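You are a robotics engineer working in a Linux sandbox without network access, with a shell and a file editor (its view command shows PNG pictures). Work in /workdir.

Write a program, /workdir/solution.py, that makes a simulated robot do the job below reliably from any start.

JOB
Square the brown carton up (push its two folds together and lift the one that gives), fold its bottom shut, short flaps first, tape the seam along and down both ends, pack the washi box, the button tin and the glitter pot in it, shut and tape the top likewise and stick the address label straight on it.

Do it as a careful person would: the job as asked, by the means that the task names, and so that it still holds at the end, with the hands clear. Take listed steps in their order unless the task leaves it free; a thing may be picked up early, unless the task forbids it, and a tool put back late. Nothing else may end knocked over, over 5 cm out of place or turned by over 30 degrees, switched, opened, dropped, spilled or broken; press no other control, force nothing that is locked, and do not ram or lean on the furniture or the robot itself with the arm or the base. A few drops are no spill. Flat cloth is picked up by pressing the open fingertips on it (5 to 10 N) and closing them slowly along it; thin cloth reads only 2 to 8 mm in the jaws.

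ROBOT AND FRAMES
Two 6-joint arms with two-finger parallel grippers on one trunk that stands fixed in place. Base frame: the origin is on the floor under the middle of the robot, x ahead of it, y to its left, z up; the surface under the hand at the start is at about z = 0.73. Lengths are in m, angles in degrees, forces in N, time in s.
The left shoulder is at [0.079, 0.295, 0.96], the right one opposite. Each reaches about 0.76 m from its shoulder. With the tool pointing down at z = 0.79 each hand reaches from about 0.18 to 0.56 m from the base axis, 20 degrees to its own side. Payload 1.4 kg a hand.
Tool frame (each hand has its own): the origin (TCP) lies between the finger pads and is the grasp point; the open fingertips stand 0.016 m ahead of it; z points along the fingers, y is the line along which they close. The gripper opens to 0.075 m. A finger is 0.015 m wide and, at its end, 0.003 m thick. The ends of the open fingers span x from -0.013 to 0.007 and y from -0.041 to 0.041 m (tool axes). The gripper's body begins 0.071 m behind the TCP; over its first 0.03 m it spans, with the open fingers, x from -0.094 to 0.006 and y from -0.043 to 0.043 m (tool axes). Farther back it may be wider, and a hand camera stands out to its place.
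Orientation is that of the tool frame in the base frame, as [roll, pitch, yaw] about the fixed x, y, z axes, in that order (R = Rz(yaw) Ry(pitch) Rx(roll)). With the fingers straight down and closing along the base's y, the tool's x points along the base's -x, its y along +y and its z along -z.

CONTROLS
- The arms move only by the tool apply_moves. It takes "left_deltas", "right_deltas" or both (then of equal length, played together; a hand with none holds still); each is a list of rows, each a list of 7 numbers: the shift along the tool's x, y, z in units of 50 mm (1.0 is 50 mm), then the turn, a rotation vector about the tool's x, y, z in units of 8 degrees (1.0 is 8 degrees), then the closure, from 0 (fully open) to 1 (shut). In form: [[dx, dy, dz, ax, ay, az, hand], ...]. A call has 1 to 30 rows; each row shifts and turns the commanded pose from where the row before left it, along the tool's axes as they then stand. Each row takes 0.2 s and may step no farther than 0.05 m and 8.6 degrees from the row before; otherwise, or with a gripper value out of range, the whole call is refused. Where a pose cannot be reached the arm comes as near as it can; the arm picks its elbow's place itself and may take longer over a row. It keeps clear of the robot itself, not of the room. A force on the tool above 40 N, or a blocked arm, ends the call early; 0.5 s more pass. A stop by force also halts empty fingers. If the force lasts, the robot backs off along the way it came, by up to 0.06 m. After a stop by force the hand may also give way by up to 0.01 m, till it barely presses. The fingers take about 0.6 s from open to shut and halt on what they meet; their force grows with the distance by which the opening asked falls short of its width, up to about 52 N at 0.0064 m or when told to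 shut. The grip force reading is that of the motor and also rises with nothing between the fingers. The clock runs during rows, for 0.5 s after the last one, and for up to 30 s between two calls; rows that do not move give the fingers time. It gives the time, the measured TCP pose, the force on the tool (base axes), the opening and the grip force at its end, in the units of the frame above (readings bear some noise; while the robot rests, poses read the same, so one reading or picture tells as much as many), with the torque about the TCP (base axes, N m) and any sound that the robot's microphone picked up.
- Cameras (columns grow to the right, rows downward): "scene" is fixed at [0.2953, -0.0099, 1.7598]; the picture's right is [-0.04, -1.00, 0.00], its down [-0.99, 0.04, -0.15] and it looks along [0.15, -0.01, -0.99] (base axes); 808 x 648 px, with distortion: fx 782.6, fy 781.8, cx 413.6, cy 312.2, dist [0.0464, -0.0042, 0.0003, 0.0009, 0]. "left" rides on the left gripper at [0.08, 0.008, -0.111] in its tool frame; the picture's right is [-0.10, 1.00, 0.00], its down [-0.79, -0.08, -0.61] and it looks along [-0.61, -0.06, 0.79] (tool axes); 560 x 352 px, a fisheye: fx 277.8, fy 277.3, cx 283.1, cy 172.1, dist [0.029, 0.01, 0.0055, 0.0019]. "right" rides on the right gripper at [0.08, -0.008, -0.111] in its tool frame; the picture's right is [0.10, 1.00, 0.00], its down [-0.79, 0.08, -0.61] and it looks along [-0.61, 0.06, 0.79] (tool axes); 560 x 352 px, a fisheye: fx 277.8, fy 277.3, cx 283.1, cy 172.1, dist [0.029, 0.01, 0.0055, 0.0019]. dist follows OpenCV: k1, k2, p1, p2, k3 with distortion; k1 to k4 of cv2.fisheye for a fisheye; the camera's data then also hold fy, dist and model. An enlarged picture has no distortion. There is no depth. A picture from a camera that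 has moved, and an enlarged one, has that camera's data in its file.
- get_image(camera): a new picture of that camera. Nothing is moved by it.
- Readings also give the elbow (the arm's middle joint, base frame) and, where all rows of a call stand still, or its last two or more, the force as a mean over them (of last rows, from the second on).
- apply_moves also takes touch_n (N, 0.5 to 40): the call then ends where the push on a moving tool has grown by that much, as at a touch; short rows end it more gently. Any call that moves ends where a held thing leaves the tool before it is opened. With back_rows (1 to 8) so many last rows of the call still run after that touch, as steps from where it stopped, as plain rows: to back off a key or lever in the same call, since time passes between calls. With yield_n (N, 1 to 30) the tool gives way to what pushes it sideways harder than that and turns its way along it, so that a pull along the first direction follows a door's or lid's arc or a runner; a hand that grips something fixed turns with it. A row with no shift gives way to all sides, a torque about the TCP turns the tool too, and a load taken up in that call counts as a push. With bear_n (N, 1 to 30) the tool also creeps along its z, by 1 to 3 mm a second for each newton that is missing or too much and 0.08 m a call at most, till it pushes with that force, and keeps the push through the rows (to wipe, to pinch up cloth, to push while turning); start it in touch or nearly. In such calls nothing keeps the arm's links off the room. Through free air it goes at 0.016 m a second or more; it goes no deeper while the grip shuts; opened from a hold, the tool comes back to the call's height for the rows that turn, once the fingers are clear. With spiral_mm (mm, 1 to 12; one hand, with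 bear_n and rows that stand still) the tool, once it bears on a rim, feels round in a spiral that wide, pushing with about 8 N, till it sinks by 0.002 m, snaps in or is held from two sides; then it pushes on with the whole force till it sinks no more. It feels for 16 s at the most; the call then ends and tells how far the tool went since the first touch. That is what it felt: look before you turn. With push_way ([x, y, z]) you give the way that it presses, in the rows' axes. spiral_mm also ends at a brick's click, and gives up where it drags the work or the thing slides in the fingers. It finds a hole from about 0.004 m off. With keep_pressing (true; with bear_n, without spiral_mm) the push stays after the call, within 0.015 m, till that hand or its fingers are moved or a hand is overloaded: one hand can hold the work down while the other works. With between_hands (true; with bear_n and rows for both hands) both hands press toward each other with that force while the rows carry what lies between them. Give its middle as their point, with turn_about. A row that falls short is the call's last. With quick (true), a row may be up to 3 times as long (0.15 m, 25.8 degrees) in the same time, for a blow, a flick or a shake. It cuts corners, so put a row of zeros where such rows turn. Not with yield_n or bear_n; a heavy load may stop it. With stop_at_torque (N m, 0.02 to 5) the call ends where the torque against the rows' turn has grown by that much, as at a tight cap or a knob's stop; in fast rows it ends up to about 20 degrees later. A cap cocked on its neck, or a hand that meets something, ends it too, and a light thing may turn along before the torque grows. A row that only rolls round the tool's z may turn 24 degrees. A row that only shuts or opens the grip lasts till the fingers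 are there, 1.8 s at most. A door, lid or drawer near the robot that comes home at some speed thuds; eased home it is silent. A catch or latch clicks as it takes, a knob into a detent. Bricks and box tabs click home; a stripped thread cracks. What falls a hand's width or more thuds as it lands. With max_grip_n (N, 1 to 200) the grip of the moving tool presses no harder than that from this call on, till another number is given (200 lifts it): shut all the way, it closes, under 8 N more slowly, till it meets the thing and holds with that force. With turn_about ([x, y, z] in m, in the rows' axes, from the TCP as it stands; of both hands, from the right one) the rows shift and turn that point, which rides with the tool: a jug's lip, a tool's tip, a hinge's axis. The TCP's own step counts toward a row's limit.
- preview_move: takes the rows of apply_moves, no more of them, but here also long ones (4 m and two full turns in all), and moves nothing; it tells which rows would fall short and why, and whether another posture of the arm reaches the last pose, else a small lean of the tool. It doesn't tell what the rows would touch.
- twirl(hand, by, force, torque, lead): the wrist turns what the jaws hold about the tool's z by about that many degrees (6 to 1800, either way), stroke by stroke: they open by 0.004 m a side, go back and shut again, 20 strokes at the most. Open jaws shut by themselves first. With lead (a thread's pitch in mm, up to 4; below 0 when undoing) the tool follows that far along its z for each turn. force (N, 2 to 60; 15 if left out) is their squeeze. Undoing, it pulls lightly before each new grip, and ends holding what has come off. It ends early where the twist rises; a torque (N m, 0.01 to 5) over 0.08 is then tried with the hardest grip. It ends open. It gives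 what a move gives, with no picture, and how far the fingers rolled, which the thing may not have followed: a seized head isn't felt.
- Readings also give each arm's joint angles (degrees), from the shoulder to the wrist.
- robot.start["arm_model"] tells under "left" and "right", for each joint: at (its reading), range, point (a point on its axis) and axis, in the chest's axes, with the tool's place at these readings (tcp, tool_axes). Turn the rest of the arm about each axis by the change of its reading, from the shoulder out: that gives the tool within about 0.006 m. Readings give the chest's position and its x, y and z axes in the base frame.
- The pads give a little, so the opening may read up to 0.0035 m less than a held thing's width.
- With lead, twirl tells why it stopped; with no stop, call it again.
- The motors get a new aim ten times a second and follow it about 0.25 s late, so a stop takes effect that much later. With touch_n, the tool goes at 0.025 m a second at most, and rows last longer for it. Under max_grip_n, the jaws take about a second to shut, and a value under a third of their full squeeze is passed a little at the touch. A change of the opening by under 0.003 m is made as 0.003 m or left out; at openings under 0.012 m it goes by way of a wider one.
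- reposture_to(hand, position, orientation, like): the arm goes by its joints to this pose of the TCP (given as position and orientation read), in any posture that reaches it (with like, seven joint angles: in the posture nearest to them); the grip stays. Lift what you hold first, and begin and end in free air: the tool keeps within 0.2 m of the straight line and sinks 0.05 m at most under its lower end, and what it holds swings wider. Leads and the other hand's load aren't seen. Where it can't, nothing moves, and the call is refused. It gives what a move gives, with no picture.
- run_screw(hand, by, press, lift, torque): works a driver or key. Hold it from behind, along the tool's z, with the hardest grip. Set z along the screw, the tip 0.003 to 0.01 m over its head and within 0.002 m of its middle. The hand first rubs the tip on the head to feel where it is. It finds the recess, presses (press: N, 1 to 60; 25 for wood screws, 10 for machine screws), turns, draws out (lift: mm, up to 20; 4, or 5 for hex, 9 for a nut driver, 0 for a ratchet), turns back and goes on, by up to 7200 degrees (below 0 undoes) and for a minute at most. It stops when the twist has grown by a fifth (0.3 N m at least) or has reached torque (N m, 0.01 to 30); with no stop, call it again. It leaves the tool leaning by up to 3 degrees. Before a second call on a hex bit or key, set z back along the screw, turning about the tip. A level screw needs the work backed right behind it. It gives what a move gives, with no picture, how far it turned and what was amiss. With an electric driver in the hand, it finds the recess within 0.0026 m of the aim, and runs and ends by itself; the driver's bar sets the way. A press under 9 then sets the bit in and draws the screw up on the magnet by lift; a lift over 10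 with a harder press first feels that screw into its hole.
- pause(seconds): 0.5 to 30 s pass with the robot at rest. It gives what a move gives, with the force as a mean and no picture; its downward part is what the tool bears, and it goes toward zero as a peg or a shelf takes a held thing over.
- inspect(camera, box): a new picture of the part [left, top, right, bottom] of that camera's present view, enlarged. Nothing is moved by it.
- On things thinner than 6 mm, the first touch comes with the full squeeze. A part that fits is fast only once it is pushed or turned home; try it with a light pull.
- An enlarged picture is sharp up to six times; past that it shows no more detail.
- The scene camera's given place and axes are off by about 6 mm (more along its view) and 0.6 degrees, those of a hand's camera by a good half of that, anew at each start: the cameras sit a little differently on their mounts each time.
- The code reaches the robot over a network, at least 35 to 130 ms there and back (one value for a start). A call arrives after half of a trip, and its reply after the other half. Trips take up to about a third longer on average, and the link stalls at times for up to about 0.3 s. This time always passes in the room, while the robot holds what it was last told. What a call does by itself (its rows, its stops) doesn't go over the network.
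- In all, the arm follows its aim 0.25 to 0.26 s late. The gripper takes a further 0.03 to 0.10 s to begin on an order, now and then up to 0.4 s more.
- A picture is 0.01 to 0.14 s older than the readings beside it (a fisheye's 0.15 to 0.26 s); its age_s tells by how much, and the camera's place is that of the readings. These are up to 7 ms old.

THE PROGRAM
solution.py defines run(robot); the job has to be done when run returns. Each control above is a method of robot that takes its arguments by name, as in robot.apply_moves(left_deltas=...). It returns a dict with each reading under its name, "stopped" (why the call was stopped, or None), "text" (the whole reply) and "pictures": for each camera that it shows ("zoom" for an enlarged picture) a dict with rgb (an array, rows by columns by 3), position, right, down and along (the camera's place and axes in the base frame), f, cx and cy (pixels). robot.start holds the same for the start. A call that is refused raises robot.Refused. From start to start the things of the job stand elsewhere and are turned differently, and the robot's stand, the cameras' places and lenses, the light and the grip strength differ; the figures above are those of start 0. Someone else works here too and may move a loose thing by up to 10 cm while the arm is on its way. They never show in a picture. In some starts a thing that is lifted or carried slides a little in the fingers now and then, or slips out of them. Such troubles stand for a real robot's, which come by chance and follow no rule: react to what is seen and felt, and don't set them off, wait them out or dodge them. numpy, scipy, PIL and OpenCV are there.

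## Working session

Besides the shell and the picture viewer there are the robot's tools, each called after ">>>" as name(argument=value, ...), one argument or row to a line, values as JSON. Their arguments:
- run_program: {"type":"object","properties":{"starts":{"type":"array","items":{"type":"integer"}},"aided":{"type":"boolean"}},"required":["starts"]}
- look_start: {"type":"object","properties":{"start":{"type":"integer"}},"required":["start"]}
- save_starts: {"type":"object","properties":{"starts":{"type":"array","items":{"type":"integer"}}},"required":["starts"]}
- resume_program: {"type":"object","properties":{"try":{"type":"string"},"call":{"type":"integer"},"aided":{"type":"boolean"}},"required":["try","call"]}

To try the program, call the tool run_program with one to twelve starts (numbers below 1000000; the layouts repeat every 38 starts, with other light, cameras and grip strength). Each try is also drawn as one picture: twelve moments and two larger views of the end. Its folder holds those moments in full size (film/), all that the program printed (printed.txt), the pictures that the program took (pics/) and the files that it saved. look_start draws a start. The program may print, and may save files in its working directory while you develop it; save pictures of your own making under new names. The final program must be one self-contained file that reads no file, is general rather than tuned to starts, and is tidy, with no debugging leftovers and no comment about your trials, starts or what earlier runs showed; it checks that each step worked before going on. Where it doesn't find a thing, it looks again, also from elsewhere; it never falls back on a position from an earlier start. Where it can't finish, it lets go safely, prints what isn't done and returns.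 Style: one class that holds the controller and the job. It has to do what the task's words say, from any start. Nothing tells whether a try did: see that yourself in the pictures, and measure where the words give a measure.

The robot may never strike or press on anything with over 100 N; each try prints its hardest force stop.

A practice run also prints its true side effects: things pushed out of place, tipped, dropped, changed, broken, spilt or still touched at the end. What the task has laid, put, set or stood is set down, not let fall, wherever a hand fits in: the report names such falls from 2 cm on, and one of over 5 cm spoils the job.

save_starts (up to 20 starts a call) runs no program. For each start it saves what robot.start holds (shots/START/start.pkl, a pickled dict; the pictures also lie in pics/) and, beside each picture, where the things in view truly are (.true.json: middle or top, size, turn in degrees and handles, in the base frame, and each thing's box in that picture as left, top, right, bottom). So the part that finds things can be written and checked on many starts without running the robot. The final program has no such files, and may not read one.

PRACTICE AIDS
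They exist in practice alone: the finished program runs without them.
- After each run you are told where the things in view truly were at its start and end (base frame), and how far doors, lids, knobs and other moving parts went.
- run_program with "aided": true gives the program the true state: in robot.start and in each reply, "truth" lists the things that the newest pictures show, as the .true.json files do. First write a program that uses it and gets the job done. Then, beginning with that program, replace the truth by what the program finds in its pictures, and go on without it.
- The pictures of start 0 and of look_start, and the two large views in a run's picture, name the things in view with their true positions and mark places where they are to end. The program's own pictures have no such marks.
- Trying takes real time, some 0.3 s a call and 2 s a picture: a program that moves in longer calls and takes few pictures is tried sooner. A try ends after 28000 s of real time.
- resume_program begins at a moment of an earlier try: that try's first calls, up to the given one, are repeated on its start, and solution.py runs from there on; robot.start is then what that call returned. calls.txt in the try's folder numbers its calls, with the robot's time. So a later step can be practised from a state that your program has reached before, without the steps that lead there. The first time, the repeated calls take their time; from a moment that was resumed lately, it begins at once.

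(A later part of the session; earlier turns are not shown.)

```bash
cd /workdir && ls && wc -l src/*.py && cat src/16_fit.py
```

```text
__pycache__
data
dev
pics
runs
shots
solution.py
src
src_ctx16
src_ctx17
src_ctx18
src_ctx19a
src_ctx21
src_ctx22
src_ctx23
src_ctx9
start0
tmp
   220 src/10_geo.py
    72 src/15_vis.py
   302 src/16_fit.py
   166 src/20_ctl.py
   135 src/30_see.py
   359 src/40_carton.py
   204 src/50_tape.py
   209 src/60_pack.py
   147 src/70_label.py
   158 src/80_job.py
     4 src/90_run.py
  1976 total


CORNERS = np.array([(x, y, z) for x in (1, -1) for y in (1, -1) for z in (1, -1)])
CIRCLE = np.array([(cos(angle), sin(angle), 0) for angle in range(0, 360, 20)])


def cuboid(top, yaw, size):
    return top + ((CORNERS - Z) * size / 2) @ turn(Z, yaw).T


def cylinder(top, radius, height):
    return np.vstack([top + radius * CIRCLE, top + radius * CIRCLE - height * Z])


def panels(eye, centre, axes, shear, upper=(0, 0, 0, 0), lower=0):
    """The carton's walls and flaps in the order in which they cover each other, seen from a point above.

    upper gives the angles of the left, right, near and far flap at one end, lower that of all at the other."""
    across, end = np.array([sin(shear), -cos(shear), 0]), np.array([cos(shear), sin(shear), 0])
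    out, half = np.array([end, -end, -X, X]), np.array([0.08 * across, 0.08 * across, 0.11 * Y, 0.11 * Y])
    middle = half[::-1] * [[1], [-1], [-1], [1]] + CARD / 2 * out
    boards = [(middle, half, np.tile(WALL / 2 * Z, (4, 1)), CARD / 2 * out)]
    for up, fold in ((Z, np.c_[list(upper)]), (-Z, lower)):
        reach = FLAP / 2 * (cos(fold) * up - sin(fold) * out)
        boards.append((middle + np.outer([0.046, 0.046, 0.049, 0.049], up) + reach, 0.98 * half, reach,
                       CARD / 2 * (cos(fold) * out + sin(fold) * up)))
    boards = np.vstack(np.swapaxes(boards, 1, 2)) @ axes.T
    boards = boards[np.argsort(boards[:, 0] @ ((eye - centre) * [1, 1, 5]))]
    return centre + boards[:, :1] + CORNERS @ boards[:, 1:]


def shrunk(camera, factor):
    return dict(camera, tints=cv2.resize(camera['tints'], None, fx=1 / factor, fy=1 / factor, interpolation=cv2.INTER_AREA),
                f=camera['f'] / factor, fy=camera.get('fy', camera['f']) / factor,
                cx=(camera['cx'] + 0.5) / factor - 0.5, cy=(camera['cy'] + 0.5) / factor - 0.5)


def render(camera, parts):
    """An image that shows convex parts, each given by its corners, as their numbers from 1 on."""
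    image = np.zeros(camera['tints'].shape[:2], np.uint8)
    pixels = np.int32(16 * project(camera, np.vstack(parts)))
    for number, corners in enumerate(np.split(pixels, np.cumsum([len(part) for part in parts[:-1]], dtype=int)), 1):
        cv2.fillConvexPoly(image, cv2.convexHull(corners), number, shift=4)
    return image


def above(values, level, width):
    """1 where values lie well above a level, -1 where they lie well below it."""
    return np.clip((values - level) / width, -1, 1)


def climb(score, starts, strides):
    """The values of the highest score, sought from the best of some starts."""
    simplex = max(starts, key=score) + np.vstack([np.zeros(len(strides)), np.diag(strides)])
    return optimize.minimize(lambda trial: -score(trial), simplex[0], method='Nelder-Mead',
                             options={'initial_simplex': simplex, 'maxfev': 20 * len(strides)}).x


def card_scorer(camera, factor, masked, model):
    """A function that tells how well a model of panels agrees with a picture in colour, shading and edges.

    The colour counts neither in deep shadow nor on the masked parts of the room, which are as brown as card."""
    def edges(axis):
        slope = np.diff(cv2.GaussianBlur(light, (0, 0), 0.7), axis=axis)
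        return 6 / factor * (cv2.GaussianBlur(np.tanh(abs(slope) / 0.06), (0, 0), 1) - 0.2)

    def score(values):
        parts = model(*values)
        image, normals = render(camera, parts), (parts[:, 0] - parts[:, 1]) / CARD
        upward = normals[:, 2] * np.sign((normals * (camera['position'] - parts[:, 0])).sum(axis=1))
        shading = cv2.LUT(image, np.resize(np.float32([0, *above(upward, 0.3, 0.3)]), 256))
        return (np.vdot(gain, image > 0) + 0.3 * np.vdot(bright, shading)
                + np.vdot(across, image[:, 1:] != image[:, :-1]) + np.vdot(down, image[1:] != image[:-1]))

    camera = shrunk(camera, factor)
    red, yellow, light = cv2.split(camera['tints'])
    gain = above(red + yellow, np.interp(light, [-1.2, -0.5], [0.03, 0.09]), 0.05) * np.clip(light + 1.9, 0, 1)
    counts = (render(camera, masked) == 0) & (red + yellow < 0.4)
    gain = np.where(ndimage.binary_fill_holes(cv2.blur(gain * counts, (3, 3)) > 0), np.maximum(gain, 0), gain)
    gain = np.where(counts, gain, np.minimum(gain, 0.15)).astype(np.float32)
    bright, down, across = counts * above(light, -0.55, 0.2), edges(0), edges(1)
    return score


def fit_tube(camera, masked, near):
    """Score, middle of the lower long wall, yaw, shear and flap angles of the carton where it lies on its side."""
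    def model(x, y, yaw, shear):
        shear = np.clip(shear, 2, 105)
        return panels(camera['position'], np.array([x, y, TABLE + CARD + 0.08 * sin(shear)]), turn(Z, yaw) @ turn(Y, -90), shear)

    rough, fine = (card_scorer(camera, factor, masked, model) for factor in (4, 2))
    starts = [climb(rough, [(*(near + shift)[:2], yaw, shear) for shift in (0, *0.09 * CIRCLE[::2]) for yaw in (-25, 0, 25)],
                    (0.02, 0.02, 8, 16)) for shear in (2, 45, 90)]
    x, y, yaw, shear = values = climb(fine, starts, (0.005, 0.005, 2, 4))
    shear = np.clip(shear, 2, 105)
    return fine(values), np.array([x, y, TABLE]) + 0.08 * cos(shear) * turn(Z, yaw) @ Y, yaw, shear, np.zeros(4)


def fit_carton(camera, masked, level, near):
    """Score, rim, yaw, shear and flap angles of the carton where it stands."""
    def shear(yaw, ends):
        return 90 + np.clip(ends - yaw, -35, 35) * (level == UPENDED)

    def model(x, y, yaw, ends, *flaps):
        return panels(camera['position'], np.array([x, y, level - WALL / 2]), turn(Z, yaw), shear(yaw, ends), flaps, 90 * (level == UPRIGHT))

    def fine(values):
        """Adds to the score how far the flaps' free edges lie where the flutes of the card show."""
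        boards = model(*values)
        ends = (boards[:, [0, 4]] + boards[:, [1, 5]]) / 2
        ends = ends[(ends[:, 0, 2] > level - 0.02) & (np.linalg.norm(boards[:, 0] - boards[:, 2], axis=1) < WALL - 0.005)]
        return shapes(values) + 90 * np.nansum(sample(camera, flutes, np.linspace(ends[:, 0], ends[:, 1], 20)[1:-1]))

    def placed(flaps):
        x, y, yaw = climb(lambda v: rough([*v, v[2], *flaps]), [(*(near[:2] + shift), 0) for shift in (0, *0.08 * CIRCLE[::3, :2])],
                          (0.025, 0.025, 20))
        best = max((moved(rough, [(x, y, yaw + sector + by, yaw + sector + by) for by in (-15, 0, 15)], flaps, 0.008)
                    for sector in (0, 45, 90, 135)), key=rough)
        return moved(shapes, [best[:4]], flaps, 0.003)

    def moved(score, starts, flaps, stride):
        return np.r_[climb(lambda v: score([*v, *flaps]), starts, stride * np.array([1, 1, 700, 700])), flaps]

    rough, shapes = (card_scorer(camera, factor, masked, model) for factor in (4, 2))
    flutes = cv2.GaussianBlur(np.tanh(cv2.cornerMinEigenVal(camera['tints'][..., 2].copy(), 5) / 0.015), (0, 0), 2.5)
    values = max(map(placed, ((0, 0, 0, 0), (68, 68, -2, -2), (88, 88, 52, 52), (90, 90, 90, 90))), key=fine)
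    for flap in range(7, 3, -1):
        angles = range(-30, 20 if values[4:6].max() < 20 else 91, 2) if flap > 5 else range(82 if values[6:].max() > 35 else -6, 91, 4)
        other = max((np.r_[values[:flap], angle, values[flap + 1:]] for angle in angles), key=fine)
        if fine(other) > fine(values) + 5 * abs(other - values).sum():
            values = other
    leaning_over = np.r_[-FLAP * sin(1) * turn(Z, values[2])[:2, 0], 0, 0, 0, 0, 1, -1] * (values[6:].max() < 20)
    values = max((values + by * leaning_over for by in range(-8, 9, 2)), key=lambda other: fine(other) - 5 * abs(other[6] - other[7]))
    x, y, yaw, ends, *_ = values = moved(fine, [values[:4]], values[4:], 0.002)
    flaps = values[[4, 5, 6, 7] if abs(wrap(yaw)) < 90 else [5, 4, 7, 6]]
    return shapes(values), np.array([x, y, level + 0.004 * (flaps[2:].min() > 30)]), wrap(yaw, 180), shear(yaw, ends), flaps


def fit_held_carton(camera, middle, yaw, level):
    """Rim and yaw of the shut carton under a hand, which may have shifted it a little."""
    def model(x, y, yaw):
        return panels(camera['position'], np.array([x, y, level - WALL / 2]), turn(Z, yaw), 90, (90,) * 4, 90 * (level == UPRIGHT))

    starts = [(*(middle + turn(Z, yaw) @ [sway, 0, 0])[:2], yaw) for sway in np.arange(-0.02, 0.025, 0.004)]
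    x, y, yaw = climb(card_scorer(camera, 2, [cuboid(middle, yaw, (0, 0, 0))], model), starts, (0.002, 0.002, 1))
    return np.array([x, y, middle[2]]), yaw


def carton_block(middle, yaw, shear, flaps):
    if middle[2] > LYING:
        return Block(middle + FLAP * cos(flaps.min()) * Z, yaw, (2 * HALF_WIDTH + 0.01, 2 * HALF_LENGTH + 0.01, WALL))
    wall = 0.16 * (sin(shear) * Z - cos(shear) * turn(Z, yaw) @ Y)
    return Block(middle + wall * [0.5, 0.5, 1], yaw, (WALL + 2 * FLAP, 2 * HALF_LENGTH + 0.16 * abs(cos(shear)), wall[2]))


def tape_cover(camera, points):
    """In what share of its length a strip of points shows the width of the tape, which is redder than card."""
    redness = sample(camera, camera['tints'], points) @ [1, 0, 0.08]
    return np.mean((redness > np.percentile(redness, 35, axis=0) + 0.04).mean(axis=0) > 0.25)


def hues(camera):
    """For each colour of the job's things, how clearly each pixel shows it, from -1 to 1."""
    red, yellow, light = cv2.split(camera['tints'])
    grey, bright = above(-red - yellow, 0.1, 0.06), above(cv2.morphologyEx(light, cv2.MORPH_CLOSE, np.ones((5, 5))), -0.45, 0.2)
    return {'washi box': above(np.minimum(yellow - 2 * red, yellow), np.interp(light, [-1.5, -0.5], [0.15, 0.09]), 0.05),
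            'button tin': above(-red, 0.27, 0.1),
            'glitter pot': above(np.minimum(red - yellow, -1.3 * yellow), 0.35, 0.15),
            'red': above(np.minimum(red - yellow, 1.5 * red + yellow), 0.2, 0.1),
            'orange': above(np.minimum(yellow, 2 * red), 0.16, 0.07),
            'brown': above(red + yellow, 0.09, 0.05),
            'grey': grey, 'white': np.minimum(grey, bright), 'dark': np.minimum(grey, -bright),
            'glare': np.minimum(above(-red - yellow, 0, 0.05), above(light, 0, 0.1)),
            'hidden': 0.45 * np.minimum(above(-red - yellow, -0.05, 0.06), above(-light, 0.9, 0.3)) - 0.55}


def spots(camera, gain, width, near, reach):
    """The few points, level with a point and within reach of it, round which the gain is highest."""
    points, count = near + grid(*[np.arange(-reach, reach, 0.004)] * 2, 0), int(width / 0.004)
    mean = ndimage.gaussian_filter(np.nan_to_num(sample(camera, gain, points), nan=-1), count / 3, mode='constant', cval=-1)
    peaks = mean == ndimage.maximum_filter(mean, count)
    return points[peaks][np.argsort(-mean[peaks])[:4]]


def fit_solids(camera, gains, model, starts, strides):
    """The values at which each of a model's parts best covers its gain, and the mean gain under them."""
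    def score(values):
        image = render(camera, model(*values))
        return sum(np.vdot(gain, image == number) for number, gain in enumerate(gains, 1))

    values = climb(score, [climb(score, starts, strides)], np.array(strides) / 3)
    return values, score(values) / (np.count_nonzero(render(camera, model(*values))) + 50)


def fit_thing(camera, name, near, reach, inside=False):
    """One of the goods as a block, or None where the picture does not show it within reach of a point.

    Print and glare leave holes in its colour, which are filled. Inside the dark carton less of it needs to show."""
    def model(x, y, yaw=0):
        top = np.array([x, y, near[2]])
        return [cylinder(top, size[0] / 2, size[2]) if rounded else cuboid(top, yaw, size)]

    size, seen = GOODS[name], hues(camera)
    rounded = size[0] == size[1]
    if inside and not rounded:
        seen[name] = np.maximum(seen[name], seen['glare'])
    radius = int(0.4 * size[1] * camera['f'] / np.linalg.norm(camera['position'] - near))
    filled = cv2.morphologyEx(seen[name], cv2.MORPH_CLOSE, cv2.getStructuringElement(cv2.MORPH_ELLIPSE, (2 * radius + 1,) * 2))
    for outline in cv2.findContours(np.uint8((filled > 0) * (not inside)), cv2.RETR_EXTERNAL, cv2.CHAIN_APPROX_SIMPLE)[0]:
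        filled = np.maximum(filled, cv2.fillConvexPoly(-np.ones_like(filled), cv2.convexHull(outline), 0.7))
    gain = np.max([filled, 0.45 * seen['white'] - 0.55, seen['hidden']], axis=0)
    spot = spots(camera, filled, size[0], near - size[2] / 2 * Z, reach)[0]
    starts = [(*spot[:2], yaw)[:3 - rounded] for yaw in range(-90, 90, 15)]
    (x, y, *yaw), share = fit_solids(camera, [gain], model, starts, (0.008, 0.008, 10)[:3 - rounded])
    coloured = np.vdot(seen[name] > 0, render(camera, model(x, y, *yaw)).astype(float)) > 80
    return Block(np.array([x, y, near[2]]), sum(yaw), size) if share > (-0.4 if inside else 0.3) and coloured else None


def feeder_parts(middle, yaw):
    """The mat, the feeder and the label on it as blocks, given the middle of the label."""
    return [Block(np.r_[middle[:2], z] + ahead * turn(Z, yaw) @ Y, yaw, size) for ahead, z, size in (
        (-0.072, MAT, (0.17, 0.32, 0)), (0.026, LABEL_HEIGHT, (0.12, 0.118, 0.075)), (0, LABEL_HEIGHT, LABEL))]


def fit_feeder(camera, near):
    """Middle and yaw of the label on its feeder, or None."""
    def model(x, y, yaw):
        return [cuboid(*part) for part in feeder_parts((x, y), yaw)]

    seen, scale = hues(camera), camera['f'] / np.linalg.norm(camera['position'] - near)
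    beside_dark = ndimage.maximum_filter(ndimage.minimum_filter(seen['dark'], int(0.008 * scale)), int(0.11 * scale))
    places = near, *spots(camera, np.minimum(seen['white'], beside_dark), 0.09, near, 0.27)
    (x, y, yaw), share = fit_solids(camera, [0.5 * seen['brown'], seen['dark'], 1.5 * seen['white']], model,
                                    [(x, y, yaw) for x, y, _ in places for yaw in range(-180, 180, 12)], (0.01, 0.01, 6))
    white = np.vdot(seen['white'], render(camera, model(x, y, yaw)) == 3) / (LABEL[0] * LABEL[1] * scale**2)
    return (np.array([x, y, LABEL_HEIGHT]), yaw) if share > 0.33 and white > 0.2 else None


def fit_label(camera, places, yaw):
    """Middle and yaw of the label on the carton, or None. It is sought round the places where it should be."""
    seen, height = hues(camera), places[0][2]
    starts = [(*(place + shift)[:2], yaw + by) for place in places for shift in (0, *0.02 * CIRCLE[::3]) for by in (-12, 0, 12)]
    (x, y, yaw), share = fit_solids(camera, [np.maximum(seen['white'], seen['hidden'])],
                                    lambda x, y, yaw: [cuboid([x, y, height], yaw, LABEL)], starts, (0.006, 0.006, 5))
    middle = np.array([x, y, height])
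    return (middle, yaw) if share > 0.25 and np.linalg.norm(places - middle, axis=1).min() < 0.05 else None


def gun_at(x, y, yaw, stance='flat'):
    return Gun(np.array([x, y, TABLE + STANCES[stance][2]]), wrap(yaw), stance)


def gun_axes(gun):
    return turn(Z, gun.yaw) @ turn(Y, STANCES[gun.stance][1]) @ turn(X, STANCES[gun.stance][0])


def gun_point(gun, point):
    return gun.handle + gun_axes(gun) @ point


def gun_parts(gun, eye):
    """The space round the gun's handle, its roller, roll, hub and handle, and the plate where it faces the eye."""
    axes = gun_axes(gun)
    side = np.sign((eye - gun.handle) @ axes[:, 2])
    parts = [cuboid(0.017 * Z, 0, (0.15, 0.06, 0.034)), cylinder(ROLLER + 0.024 * Z, ROLLER_RADIUS, 0.048),
             cylinder(GUN_ROLL + 0.024 * Z, ROLL_RADIUS, 0.048), cylinder(GUN_ROLL + 0.024 * side * Z, 0.037, 0),
             cuboid(0.017 * Z, 0, (0.125, HANDLE_WIDTH, 0.034)), GUN_PLATE]
    return [gun.handle + part @ axes.T for part in parts[:5 + (side < 0)]]


def fit_gun(camera, expected):
    """The resting tape gun, or None. It is sought where it is expected and wherever its colours show."""
    def anywhere(stance):
        anchors = (GUN_ROLL + 0.035 * Y, 0 * Y) if stance == 'flipped' else (GUN_ROLL, GUN_ROLL + 0.03 * X)
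        return nearby + [(*(spot - gun_axes(gun_at(0, 0, yaw, stance)) @ anchor)[:2], yaw)
                         for spot, anchor, yaw in product(coloured, anchors, range(0, 360, 8))]

    def fit(stance, starts):
        values, share = fit_solids(camera, gains, lambda *trial: gun_parts(gun_at(*trial, stance), camera['position']), starts, (0.01, 0.01, 5))
        image = render(camera, gun_parts(gun_at(*values, stance), camera['position']))
        roll, handle = (np.count_nonzero((image == number) & (gains[number - 1] > 0)) > 60 for number in (3, 5))
        near = np.linalg.norm(values[:2] - expected.handle[:2]) < 0.04
        shown = handle and (roll or near and stance == expected.stance and np.count_nonzero(image == 3) < 200)
        return shown * share * np.count_nonzero(image) * (1.4 if near else 1), *values, stance

    seen = hues(camera)
    nearby = [(*(expected.handle + shift)[:2], expected.yaw + by) for shift in (0, *0.02 * CIRCLE[::3]) for by in (-8, 0, 8)]
    coloured = spots(camera, np.maximum(seen['orange'], seen['red']), 0.08, expected.handle + 0.02 * Z, 0.5)
    orange, red = (np.maximum(seen[hue], seen['hidden']) for hue in ('orange', 'red'))
    gains = [-np.maximum(red, 0), 0.2 * np.maximum(orange, seen['grey']), 0.7 * np.maximum(orange, red - 1),
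             0.5 * np.maximum(red, orange - 1), red, 0.3 * seen['grey'] - 0.1]
    score, *values = max(fit(expected.stance, nearby), *(fit(stance, anywhere(stance)) for stance in STANCES))
    return gun_at(*values) if score > 400 else None


def fit_fingers(camera, position, axes):
    """The shift, across the line of sight, from where the shut fingers are read to be to where they show."""
    across = np.array([camera['right'], camera['down']])
    window = render(camera, [position + FINGERTIP * axes[:, 2] + 0.035 * CIRCLE[:, :2] @ across])
    starts = grid(*[np.arange(-0.024, 0.025, 0.008)] * 2, 0).reshape(-1, 3)[:, :2]
    return fit_solids(camera, [hues(camera)['grey'] * window], lambda *shift: [position + FINGERS @ axes.T + shift @ across],
                      starts, (0.004, 0.004))[0] @ across
```

```bash
cd /workdir && cat dev/bg.py && cat dev/mk2.sh dev/final.sh && cat tmp/full.py
```

```text
# benchmark of the gun fit: bg.py PATTERN
exec(open('/workdir/dev/ds.py').read())
from multiprocessing import Pool
def one(run):
    out=[]
    for k,d in enumerate((d for d in looks(run) if {'sight_gun','find_gun','grip_gun'}&set(d['by']))):
        t=d['T'].get('red tape gun');g=d['gun'];e=gun_at(*g[0][:2],*g[1:])
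        if t and 'handles' in t and np.linalg.norm(t['handles'][0]-e.handle)<.03 and k%8: continue
        t0=time.time();r=fit_gun(d['camera'],e);c=d['camera']
        err=mm(r.handle-t['handles'][0]) if r and t and 'handles' in t else None
        bad=err is None and (r or t) or err is not None and (np.abs(err).max()>22 or abs(wrap(r.yaw-t['yaw']))>7 or abs(abs(STANCES[r.stance][0])-t.get('tilt',0))>30)
        out.append((d['name'],r and r.stance,err,r and t and round(wrap(r.yaw-t['yaw']),1),t and t.get('tilt',0),time.time()-t0,(overlay(c,gun_parts(r,c['position'])) if r else c['rgb']) if bad else None))
    return out
R=sum(Pool(2).map(one,[os.path.basename(p) for p in sorted(glob.glob('/workdir/data/'+sys.argv[1]))],1),[])
G=[r for r in R if r[-1] is None and r[2] is not None];print(len(R),len(G),'mm',np.percentile([np.hypot(*r[2][:2]) for r in G],[50,90,99]),'deg',np.percentile([abs(r[3]) for r in G],[50,90,99]),'s',np.mean([r[5] for r in R]))
B=[r for r in R if r[-1] is not None]
for r in B: print(*r[:5],end='; ')
print('\nodd ok:',[(r[0],r[1]) for r in G if r[1]!='flat'][:int(os.environ.get('N',20))])
if B: show([r[-1] for r in B[:16]],4,350,[r[0] for r in B])
#!/bin/bash
cd /workdir; cat src/[1-8]*.py dev/wrap.py - > solution.py; python3 dev/dry2.py
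#!/bin/bash
cd /workdir; cat src/[1-9]*.py > solution.py; python3 -c "import solution"; python3 -m pyflakes solution.py 2>/dev/null; wc solution.py
def run(robot):
    b=Dev(robot);b.go(*b.onward('prepare'))
```

```bash
cd /workdir && cat src/10_geo.py src/15_vis.py src/20_ctl.py
```

```text
"""Squares up, closes, packs, tapes and labels a carton with two arms."""
from collections import namedtuple
from contextlib import contextmanager, suppress
from itertools import product

import cv2
import numpy as np
from scipy import ndimage, optimize
from scipy.spatial.transform import Rotation

X, Y, Z = np.eye(3)
DOWN = np.diag([-1.0, 1.0, -1.0])
HANDS = ('left', 'right')
SIDE = {'left': 1, 'right': -1}
BASE = {hand: np.array([0.06, 0.3 * SIDE[hand], 0.96]) for hand in HANDS}
OPEN, SHUT = 0.0, 1.0
JOINT_RANGE = np.array([[-148, 173], [-88, 118], [2, 175], [-88, 88], [2, 178], [-118, 118]])
STIFFNESS = np.array([300, 300, 300, 25, 14, 12])
FINGERTIP, SPAN = 0.016, 0.075

TABLE = 0.73
HALF_LENGTH, HALF_WIDTH, WALL, FLAP, CARD = 0.1134, 0.0833, 0.096, 0.08, 0.0035
HEADING = 15
ROLLER, ROLLER_RADIUS = np.array([0.231, -0.034, 0.0]), 0.012
GUN_GRIP, GUN_MIDDLE, GUN_WEIGHT = np.array([0.035, 0.0, -0.007]), np.array([0.11, 0.012, 0.0]), 4.9
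MAT, FLOOR = TABLE + 0.006, TABLE + 0.008
GOODS = {'washi box': (0.1, 0.046, 0.028), 'button tin': (0.052, 0.052, 0.032), 'glitter pot': (0.042, 0.042, 0.05)}
SLOTS = {'washi box': (-0.032, -0.032, 0), 'button tin': (-0.028, 0.064, -20), 'glitter pot': (0.03, -0.006, 0)}
FORK, LEEWAY = 0.04, 0.025
HANDLE_WIDTH, HANDLE_END = 0.022, 0.065
LABEL_HEIGHT, LABEL_OFFSET = TABLE + 0.081, 0.036
LABEL = 0.076, 0.114, 0
GUN_ROLL, ROLL_RADIUS = np.array([0.126, 0.027, 0.0]), 0.0535
# How the tape gun may rest: its roll and pitch, and the height of its handle.
STANCES = {'flat': (0, 0, 0.029), 'flipped': (180, -3, 0.022), 'on its nose': (90, -7, 0.018), 'on its roll': (-90, -20, 0.032)}
GUN_OUTLINE = np.array([ROLLER] + [(x, y, z) for z in (-0.03, 0.03) for x, y in (
    (-0.062, 0), (0.1, 0.078), (0.15, 0.078), (0.245, -0.03), (0.235, -0.047))])
GUN_PLATE = np.array([(x, y, -0.027) for x, y in ((0.048, -0.015), (0.048, 0.04), (0.155, 0.044), (0.241, -0.027), (0.232, -0.037))])
FINGERS = np.array([(x, side * y, z) for side in (1, -1) for x, y, z in (
    (0.007, 0.003, 0.016), (-0.006, 0.003, 0.016), (0.01, 0.009, -0.015), (0.012, 0.016, -0.05), (-0.066, 0.008, -0.05))])
LYING, UPENDED, UPRIGHT = TABLE, TABLE + 0.177, TABLE + 0.097


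def unit(vector):
    return np.asarray(vector, float) / np.linalg.norm(vector)


def sin(degrees):
    return np.sin(np.radians(degrees))


def cos(degrees):
    return np.cos(np.radians(degrees))


def wrap(degrees, period=360):
    return (degrees + period / 2) % period - period / 2


def flat(vector):
    return vector * np.array([1, 1, 0])


def bearing(vector):
    return np.degrees(np.arctan2(vector[1], vector[0]))


def turn(axis, degrees):
    x, y, z = unit(axis)
    cross = np.array([[0, -z, y], [z, 0, -x], [-y, x, 0]])
    return np.eye(3) + sin(degrees) * cross + (1 - cos(degrees)) * cross @ cross


def turn_vector(axes):
    return Rotation.from_matrix(axes).as_rotvec(degrees=True)


def axes_from(z, x):
    z = unit(z)
    x = unit(x - z * (x @ z))
    return np.column_stack([x, np.cross(z, x), z])


def tip(point, axes):
    """The tool pose that puts the fingertips at a point."""
    return np.asarray(point, float) - FINGERTIP * axes[:, 2], axes


def leaning(hand, sideways, forward, yaw=0):
    """Tool axes with the fingers down, tilted toward the other hand and away from the robot."""
    return turn(Z, yaw) @ turn(X, -SIDE[hand] * sideways) @ turn(Y, -forward) @ DOWN


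def slanting(hand, slope, forward, yaw):
    """Tool axes with the fingers sloping down toward the other hand, closing level, the camera on top."""
    return turn(Z, yaw) @ turn(Y, -forward) @ turn(X, -SIDE[hand] * (90 - slope)) @ turn(Z, -90 * -SIDE[hand]) @ DOWN


def joints(hand, position, axes):
    """Joint angles for a tool pose, and the arm's stretch (over 1: out of reach)."""
    mirror = -SIDE[hand]
    wrist = position - axes @ [0.044, 0, 0.1664] - BASE[hand]
    heading = bearing(wrist)
    local = turn(Z, -heading) @ axes
    pitch, yaw = np.arctan2(-local[2, 2], local[0, 2]), np.arcsin(np.clip(local[1, 2], -1, 1))
    out = np.hypot(*wrist[:2]) - 0.02 - 0.074 * np.cos(pitch)
    up = wrist[2] + 0.074 * np.sin(pitch)
    upper, fore, span = 0.264, 0.25224, np.hypot(out, up)
    shoulder = np.arctan2(out, up) - np.arccos(np.clip((upper**2 + span**2 - fore**2) / (2 * upper * span), -1, 1))
    elbow = np.pi + 0.24018 - np.arccos(np.clip((upper**2 + fore**2 - span**2) / (2 * upper * fore), -1, 1))
    back = np.array([np.sin(pitch), 0, np.cos(pitch)]) @ local
    roll = np.arctan2(back[1], -back[0])
    rest = np.degrees([shoulder, elbow, pitch - shoulder - elbow + np.pi / 2, np.pi / 2 - mirror * yaw, mirror * roll])
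    return np.r_[mirror * heading, rest], span / (upper + fore)


def tool_pose(hand, angles):
    """The tool pose for joint angles."""
    mirror = -SIDE[hand]
    heading, shoulder, elbow, bend, yaw, roll = angles
    forearm = shoulder + elbow - 13.761
    arm = turn(Z, mirror * heading)
    link = arm @ turn(Y, shoulder + elbow + bend - 90)
    axes = link @ turn(Z, mirror * (90 - yaw)) @ axes_from(X, -Z) @ turn(Z, mirror * roll)
    wrist = arm @ (0.02 * X + 0.264 * turn(Y, shoulder) @ Z + 0.25224 * turn(Y, forearm) @ Z) + 0.074 * link @ X
    return wrist + BASE[hand] + axes @ [0.044, 0, 0.1664], axes


def margin(hand, position, axes):
    """How far a pose lies inside the arm's reach, in about degrees."""
    angles, stretch = joints(hand, position, axes)
    return min((angles - JOINT_RANGE[:, 0]).min(), (JOINT_RANGE[:, 1] - angles).min(), (1 - stretch) * 500)


def pressing(hand, point, roll):
    """The steepest pose in which the fingertips reach down on a point."""
    poses = [tip(point, leaning(hand, 0, lean, bearing(point - BASE[hand])) @ turn(Z, roll)) for lean in range(10, 66, 5)]
    return next((pose for pose in poses if min(margin(hand, pose[0] + up * Z, pose[1]) for up in (-0.01, 0.04)) > 5), poses[-1])


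NUDGES = [turn(axis, by) for axis in (X, Y, Z, X + Y, X - Y, X + Z, X - Z, Y + Z, Y - Z) for by in (2, -2)]


def eased(hand, position, axes, pivot):
    """The pose, tilted about a point of the tool as far as is needed to reach it, or else one near it."""
    point = position + axes @ pivot
    for _ in range(30):
        if margin(hand, point - axes @ pivot, axes) >= 2:
            break
        axes = max((nudge @ axes for nudge in NUDGES), key=lambda a: margin(hand, point - a @ pivot, a))
    position = point - axes @ pivot
    if margin(hand, position, axes) > 0:
        return position, axes
    return tool_pose(hand, np.clip(joints(hand, position, axes)[0], JOINT_RANGE[:, 0] + [2, 2, 22, 2, 2, 2], JOINT_RANGE[:, 1] - 2))


def pushing(hand, position, axes, forces):
    """The aim at which the soft arm, at this pose, exerts the forces, each given with its point on the tool."""
    angles = joints(hand, position, axes)[0]
    poses = [tool_pose(hand, angles + step) for step in np.vstack([np.zeros(6), np.eye(6)])]
    torque = np.zeros(6)
    for point, force in forces:
        places = np.array([p + a @ point for p, a in poses])
        torque += np.degrees(places[1:] - places[0]) @ force
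    if not torque.any():
        return position, axes
    return tool_pose(hand, np.clip(angles + np.degrees(torque / STIFFNESS), *(JOINT_RANGE + [1, -1]).T))


# An upright box: the middle of its top, its turn, and its length, width and height.
Block = namedtuple('Block', 'top yaw size')

# The resting tape gun: the middle of its handle, its turn, and its stance.
Gun = namedtuple('Gun', 'handle yaw stance')

# How the label is pinched: from how far round its side, with what slope across and tilt along it, and the camera's side.
Pinch = namedtuple('Pinch', 'hand side slope tilt flip')

# The open hand as balls in the tool's axes: x, y, z and radius. The first eight are the fingers.
HAND_BALLS = np.array([(x, side * y, z, radius) for x, y, z, radius in (
    (-0.003, 0.038, 0.012, 0.007), (0, 0.038, -0.02, 0.008), (-0.025, 0.038, -0.012, 0.008), (-0.05, 0.038, -0.036, 0.008),
    (-0.08, 0.036, -0.064, 0.01), (-0.08, 0.03, -0.088, 0.016), (-0.008, 0.03, -0.088, 0.016), (-0.044, 0.01, -0.125, 0.04),
    (-0.044, 0.01, -0.17, 0.04), (0.04, 0, -0.122, 0.01), (0.088, 0.005, -0.12, 0.02)) for side in (1, -1)])


def distance(points, block):
    local = (points - block.top) @ turn(Z, block.yaw)
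    local[..., :2] = abs(local[..., :2]) - np.array(block.size[:2]) / 2
    return np.linalg.norm(np.maximum(local, 0), axis=-1)


def balls(position, axes, closure=OPEN):
    centres = HAND_BALLS[:, :3].copy()
    centres[:8, 1] *= 1 - 0.9 * closure
    return position + centres @ axes.T


def swept(hand, start, end, count):
    """Poses on the way between two sets of joint angles, raised at the shoulder where the hand would dip."""
    way = np.linspace(start, end, count + 1)
    lowest = np.array([balls(*tool_pose(hand, angles))[:, 2].min() for angles in way])
    way[:, 1] -= 150 * np.maximum(np.linspace(lowest[0], lowest[-1], count + 1) - lowest, 0)
    return [tool_pose(hand, angles) for angles in way[1:]]


def gap(pose, other):
    """The least gap between two hands."""
    apart = np.linalg.norm(balls(*pose)[:, None] - balls(*other), axis=-1)
    return (apart - HAND_BALLS[:, 3] - HAND_BALLS[:, 3:]).min()


def clearance(position, axes, blocks, closure=OPEN):
    """The least gap between the hand and the blocks or the mat."""
    points, radii = balls(position, axes, closure), HAND_BALLS[:, 3]
    return min((points[:, 2] - MAT - radii)[6:].min(), *((distance(points, block) - radii).min() for block in blocks))


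PARKED = {hand: tip(BASE[hand] + 0.08 * Z + radius * turn(Z, heading) @ X, leaning(hand, 0, 35, heading))
          for hand, heading, radius in (('left', -3, 0.22), ('right', -100, 0.3))}
CARRYING_HOLD, TAPING_HOLD = turn(Y, -25) @ DOWN, turn(Y, -20) @ turn(Z, 180) @ DOWN


def project(camera, points):
    way = np.asarray(points, float) - camera['position']
    x, y, z = (way @ camera[axis] for axis in ('right', 'down', 'along'))
    k, z = camera.get('dist'), np.maximum(z, 0.01)
    if camera.get('model') == 'fisheye':
        radius = np.hypot(x, y) + 1e-9
        angle = np.arctan2(radius, z)
        scale = angle * np.polyval([*k[::-1], 1], angle**2) / radius
    else:
        square = (x * x + y * y) / z**2
        scale = (1 if k is None else 1 + k[0] * square + k[1] * square**2) / z
    return np.stack([camera['cx'] + camera['f'] * scale * x, camera['cy'] + camera.get('fy', camera['f']) * scale * y], axis=-1)


def sample(camera, image, points):
    """The values of an image where a grid of points shows in it, NaN outside of it."""
    pixels = project(camera, points).astype(np.float32)
    return cv2.remap(image, pixels[..., 0], pixels[..., 1], cv2.INTER_LINEAR, borderValue=(np.nan,) * 3)


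def grid(xs, ys, z):
    return np.stack(np.broadcast_arrays(xs[:, None], ys[None], z), axis=-1)


def tints(rgb):
    """For each pixel, the logarithms of red over green, of green over blue, and of green."""
    red, green, blue = cv2.split(np.log(cv2.GaussianBlur(rgb.astype(np.float32), (0, 0), 0.8) + 4))
    return cv2.merge([red - green, green - blue, green])


def table_tint(camera):
    seen = sample(camera, tints(camera['rgb']), grid(np.arange(0.37, 0.72, 0.005), np.arange(-0.7, 0.42, 0.005), TABLE))
    seen = seen[seen[..., 2] > np.nanpercentile(seen[..., 2], 90) - 0.6]
    tint = np.median(seen, axis=0)
    for _ in range(8):
        tint = np.median(seen[np.linalg.norm(seen[:, :2] - tint[:2], axis=1) < 0.08], axis=0)
    return tint


def steps(profile, width):
    """For each place of a profile, the mean of the values after it less that of the ones before."""
    return ndimage.correlate1d(profile, np.repeat([-1, 1], width) / width, mode='nearest')


def wood_end(camera, edge):
    """How far to the left a picture shows the table."""
    ys = np.arange(0.2, 0.7, 0.004)
    seen = sample(camera, camera['tints'], grid(np.arange(edge, edge + 0.4, 0.004), ys, TABLE))
    wood = (abs(seen[..., 0] + seen[..., 1]) < 0.09) & (seen[..., 2] > -0.5)
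    return ys[wood.sum(axis=0) > 10].max(initial=0)


def find_room(camera, left_view):
    """The table's front edge, and the wall and the standing leaflet as blocks."""
    xs, ys = np.arange(0.1, 1.0, 0.004), np.arange(-0.5, 0.7, 0.004)
    seen = sample(camera, camera['tints'], grid(xs, ys, TABLE))
    warmth, light = seen[..., 0] + seen[..., 1], seen[..., 2]
    rise = np.nan_to_num(steps(light.T, 3).T.clip(-0.2, 0.2) * (ndimage.shift(warmth, (-3, 0), order=0) > -0.1))
    edge = xs[np.argmax(rise[:, ys < 0.4].sum(axis=1) * (xs > 0.16) * (xs < 0.42))]
    wall = max(0.41, wood_end(camera, edge), wood_end(left_view, edge) - 0.025)
    white = (warmth < -0.15) & (light > -0.45) & (abs(xs - edge - 0.475) < 0.155)[:, None] & (ys < wall - 0.25)
    parts, count = ndimage.label(ndimage.binary_opening(white, np.ones((3, 3))))
    if not count:
        raise RuntimeError('the scene camera does not tell the table from what is on it')
    rows, columns = np.nonzero(parts == np.argmax(np.bincount(parts.ravel())[1:]) + 1)
    hull = cv2.approxPolyDP(cv2.convexHull(np.float32([xs[rows], ys[columns]]).T.copy()), 0.008, True)[:, 0]
    left, right = max(zip(hull, np.roll(hull, -1, axis=0)), key=lambda ends: ends[0][1] - ends[1][1])
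    yaw = np.degrees(np.arctan2(right[0] - left[0], left[1] - right[1]))
    leaflet = Block(np.r_[left, TABLE + 0.28] + turn(Z, yaw) @ [0.12, -0.21, 0], yaw, (0.22, 0.42, 0.28))
    return edge, Block(np.array([0.5, wall + 0.06, 1.5]), 0, (1.5, 0.2, 1)), leaflet


class Packer:
    """Drives both arms through the job. A move that is stopped raises InterruptedError,
    and a step that cannot be finished RuntimeError."""

    def __init__(self, robot):
        self.robot = robot
        self.now = robot.start
        self.aim = {hand: self.pose(hand) for hand in HANDS}
        self.closure = {hand: OPEN for hand in HANDS}
        self.goal = dict(self.aim)
        self.sag = {hand: (np.zeros(3), np.eye(3)) for hand in HANDS}
        self.push = {hand: np.zeros(3) for hand in HANDS}
        self.pivot = {hand: FINGERTIP * Z for hand in HANDS}
        self.load = {hand: (np.zeros(3), np.zeros(3)) for hand in HANDS}
        self.misread = {hand: np.zeros(3) for hand in HANDS}
        self.adrift = set()
        self.hold = self.gun_home = self.laid_label = None
        self.label_pressed = False
        self.things, self.wood, self.taken_from = {'trunk': Block(0.855 * Z, 0, (0.32, 0.94, 1))}, {}, {}
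        self.eye_error = np.zeros(3)
        self.track = self.steer = 0
        self.leeway = LEEWAY

    # Moving

    def pose(self, hand):
        axes = Rotation.from_euler('xyz', self.now[hand + '_orientation'], degrees=True).as_matrix()
        return np.array(self.now[hand + '_position'], float), axes

    def tip_of(self, hand):
        position, axes = self.pose(hand)
        return position + axes @ self.pivot[hand]

    def reaching(self, hand, point, axes):
        """The pose that puts the hand's working point at a point."""
        return point - axes @ self.pivot[hand], axes

    def touching(self, hand, point, axes):
        """The pose in which a hand that leans toward the other one truly has its fingertips at a point."""
        return tip(point + self.misread[hand], axes)

    def play(self, poses, **limits):
        count = max(map(len, poses.values()), default=0)
        for first in range(0, count, 30):
            deltas = {}
            for hand, way in poses.items():
                rows = deltas[hand + '_deltas'] = []
                for position, axes in way[first:first + 30]:
                    at, facing = self.aim[hand]
                    rows.append([*(facing.T @ (position - at) / 0.05).tolist(),
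                                 *(turn_vector(facing.T @ axes) / 8).tolist(), float(self.closure[hand])])
                    self.aim[hand] = position, axes
            self.now = self.robot.apply_moves(**deltas, **limits)
            shortfalls = {key.split()[0]: text for key, text in self.now.items() if ' hand out' in key}
            self.adrift.update(HANDS if shortfalls or self.now['stopped'] else ())
            if self.now['stopped'] or any(count > 1 or 'short by 0.0 m' not in text for text in shortfalls.values()):
                for hand in poses:
                    self.aim[hand] = self.goal[hand] = self.pose(hand)
                raise InterruptedError(self.now['stopped'] or 'a pose was out of reach')
            for hand in shortfalls.keys() & poses.keys():
                self.aim[hand] = self.aim[hand][0], self.pose(hand)[1]

    def move(self, step=0.03, degrees=7, **ways):
        """Takes each named hand straight through a pose or a list of poses, in step with the other.

        A pose may carry a third item, the force with which the hand pushes from there on."""
        ways = {hand: way if isinstance(way, list) else [way] for hand, way in ways.items()}
        poses = {hand: [self.aim[hand]] for hand in ways}
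        for index in range(max(map(len, ways.values()), default=0)):
            legs = {}
            for hand, way in ways.items():
                position, axes, *push = way[min(index, len(way) - 1)]
                self.push[hand] = push[0] if push else self.push[hand]
                self.goal[hand] = position, axes = eased(hand, position, axes, self.pivot[hand])
                droop, twist = self.sag[hand]
                position, axes = eased(hand, position + droop, twist @ axes, self.pivot[hand])
                position, axes = pushing(hand, position, axes, [(self.pivot[hand], self.push[hand]), self.load[hand]])
                at, facing = poses[hand][-1]
                legs[hand] = at, facing, position - at, turn_vector(facing.T @ axes)
            count = max(1, *(int(np.ceil(max(np.linalg.norm(shift) / step, np.linalg.norm(roll) / degrees) - 1e-6))
                             for _, _, shift, roll in legs.values()))
            for hand, (at, facing, shift, roll) in legs.items():
                poses[hand] += [(at + part * shift, facing @ Rotation.from_rotvec(part * roll, degrees=True).as_matrix())
                                for part in np.arange(1, count + 1) / count]
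        self.play({hand: way[1:] for hand, way in poses.items()})

    def swing(self, **goals):
        """Takes each named hand to a pose by its joints, through free air."""
        ends = {}
        for hand, goal in goals.items():
            self.sag[hand], self.push[hand] = (np.zeros(3), np.eye(3)), np.zeros(3)
            self.goal[hand] = eased(hand, *goal[:2], self.pivot[hand])
            end = pushing(hand, *self.goal[hand], [self.load[hand]])
            ends[hand] = np.clip(joints(hand, *self.aim[hand])[0], *JOINT_RANGE.T), joints(hand, *end)[0]
        for count in range(1, 200):
            poses = {hand: [self.aim[hand]] + swept(hand, *ends[hand], count) for hand in ends}
            if all(np.linalg.norm(p[0] - q[0]) < 0.045 and np.linalg.norm(turn_vector(p[1].T @ q[1])) < 8.3
                   for way in poses.values() for p, q in zip(way, way[1:])):
                break
        self.play({hand: way[1:] for hand, way in poses.items()})

    def shift(self, step=0.03, **shifts):
        self.move(step, **{hand: (self.goal[hand][0] + by, self.goal[hand][1]) for hand, by in shifts.items()})

    def lift(self, height, *hands):
        """Ends the hands' push and raises them."""
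        self.push.update({hand: np.zeros(3) for hand in hands})
        self.shift(**{hand: height * Z for hand in hands})

    def lag(self, hand):
        """How far the working point is off its goal."""
        position, axes = self.goal[hand]
        return self.tip_of(hand) - position - axes @ self.pivot[hand]

    def trim(self, *hands):
        """Measures how far the soft arms hang off their goal in free air, and allows for it from here on."""
        for hand in hands:
            (position, axes), (wanted, facing), (droop, twist) = self.pose(hand), self.goal[hand], self.sag[hand]
            self.sag[hand] = droop + 0.8 * (wanted - position), twist @ Rotation.from_rotvec(
                0.8 * turn_vector(facing @ axes.T), degrees=True).as_matrix()
        self.move(**{hand: self.goal[hand] for hand in hands})

    def urge(self, *hands):
        """Has the hands push harder, so that they make up their lag against something springy."""
        self.move(0.008, **{hand: (*self.goal[hand], self.push[hand] - 280 * self.lag(hand).clip(-0.018, 0.018)) for hand in hands})

    def bear_down(self, force, *hands):
        """Has the hands push down harder, step by step, till each is felt to bear with this force."""
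        for _ in range(6):
            self.move(0.008, **{hand: (*self.goal[hand], self.push[hand] - 4 * Z)
                                for hand in hands if self.now[hand + '_contact_force'][2] < force})

    def grip(self, force=200, **closures):
        """Works the fingers. Where that is stopped, they do not stay closed on anything."""
        wider = {hand: min(closure, self.closure[hand]) for hand, closure in closures.items()}
        self.closure.update(closures)
        try:
            self.play({hand: [self.aim[hand]] for hand in closures}, max_grip_n=force)
        except InterruptedError:
            self.closure.update(wider)
            self.play({hand: [self.aim[hand]] for hand in closures})
            raise

    def wait(self, seconds):
        self.now = self.robot.pause(seconds=seconds)

    def park(self, *hands):
        """Takes the hands up and aside, out of the scene camera's view."""
        away = {hand: PARKED[hand] for hand in hands or HANDS if not self.parked(hand)}
        if away:
            self.swing(**away)
        for hand in sorted(self.adrift.intersection(hands or HANDS)):
            self.realign(hand)

    def parked(self, hand):
        return np.linalg.norm(self.goal[hand][0] - PARKED[hand][0]) < 0.001

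    def realign(self, hand):
        """Gives a parked hand its pose outright: after a stop it is only roughly known where it aims."""
        self.aim[hand] = position, axes = PARKED[hand]
        self.adrift.remove(hand)
        with suppress(self.robot.Refused):
            self.now = self.robot.reposture_to(hand=hand, position=position.tolist(), like=list(self.now[hand + '_joint angles']),
                                               orientation=Rotation.from_matrix(axes).as_euler('xyz', degrees=True).tolist())
```

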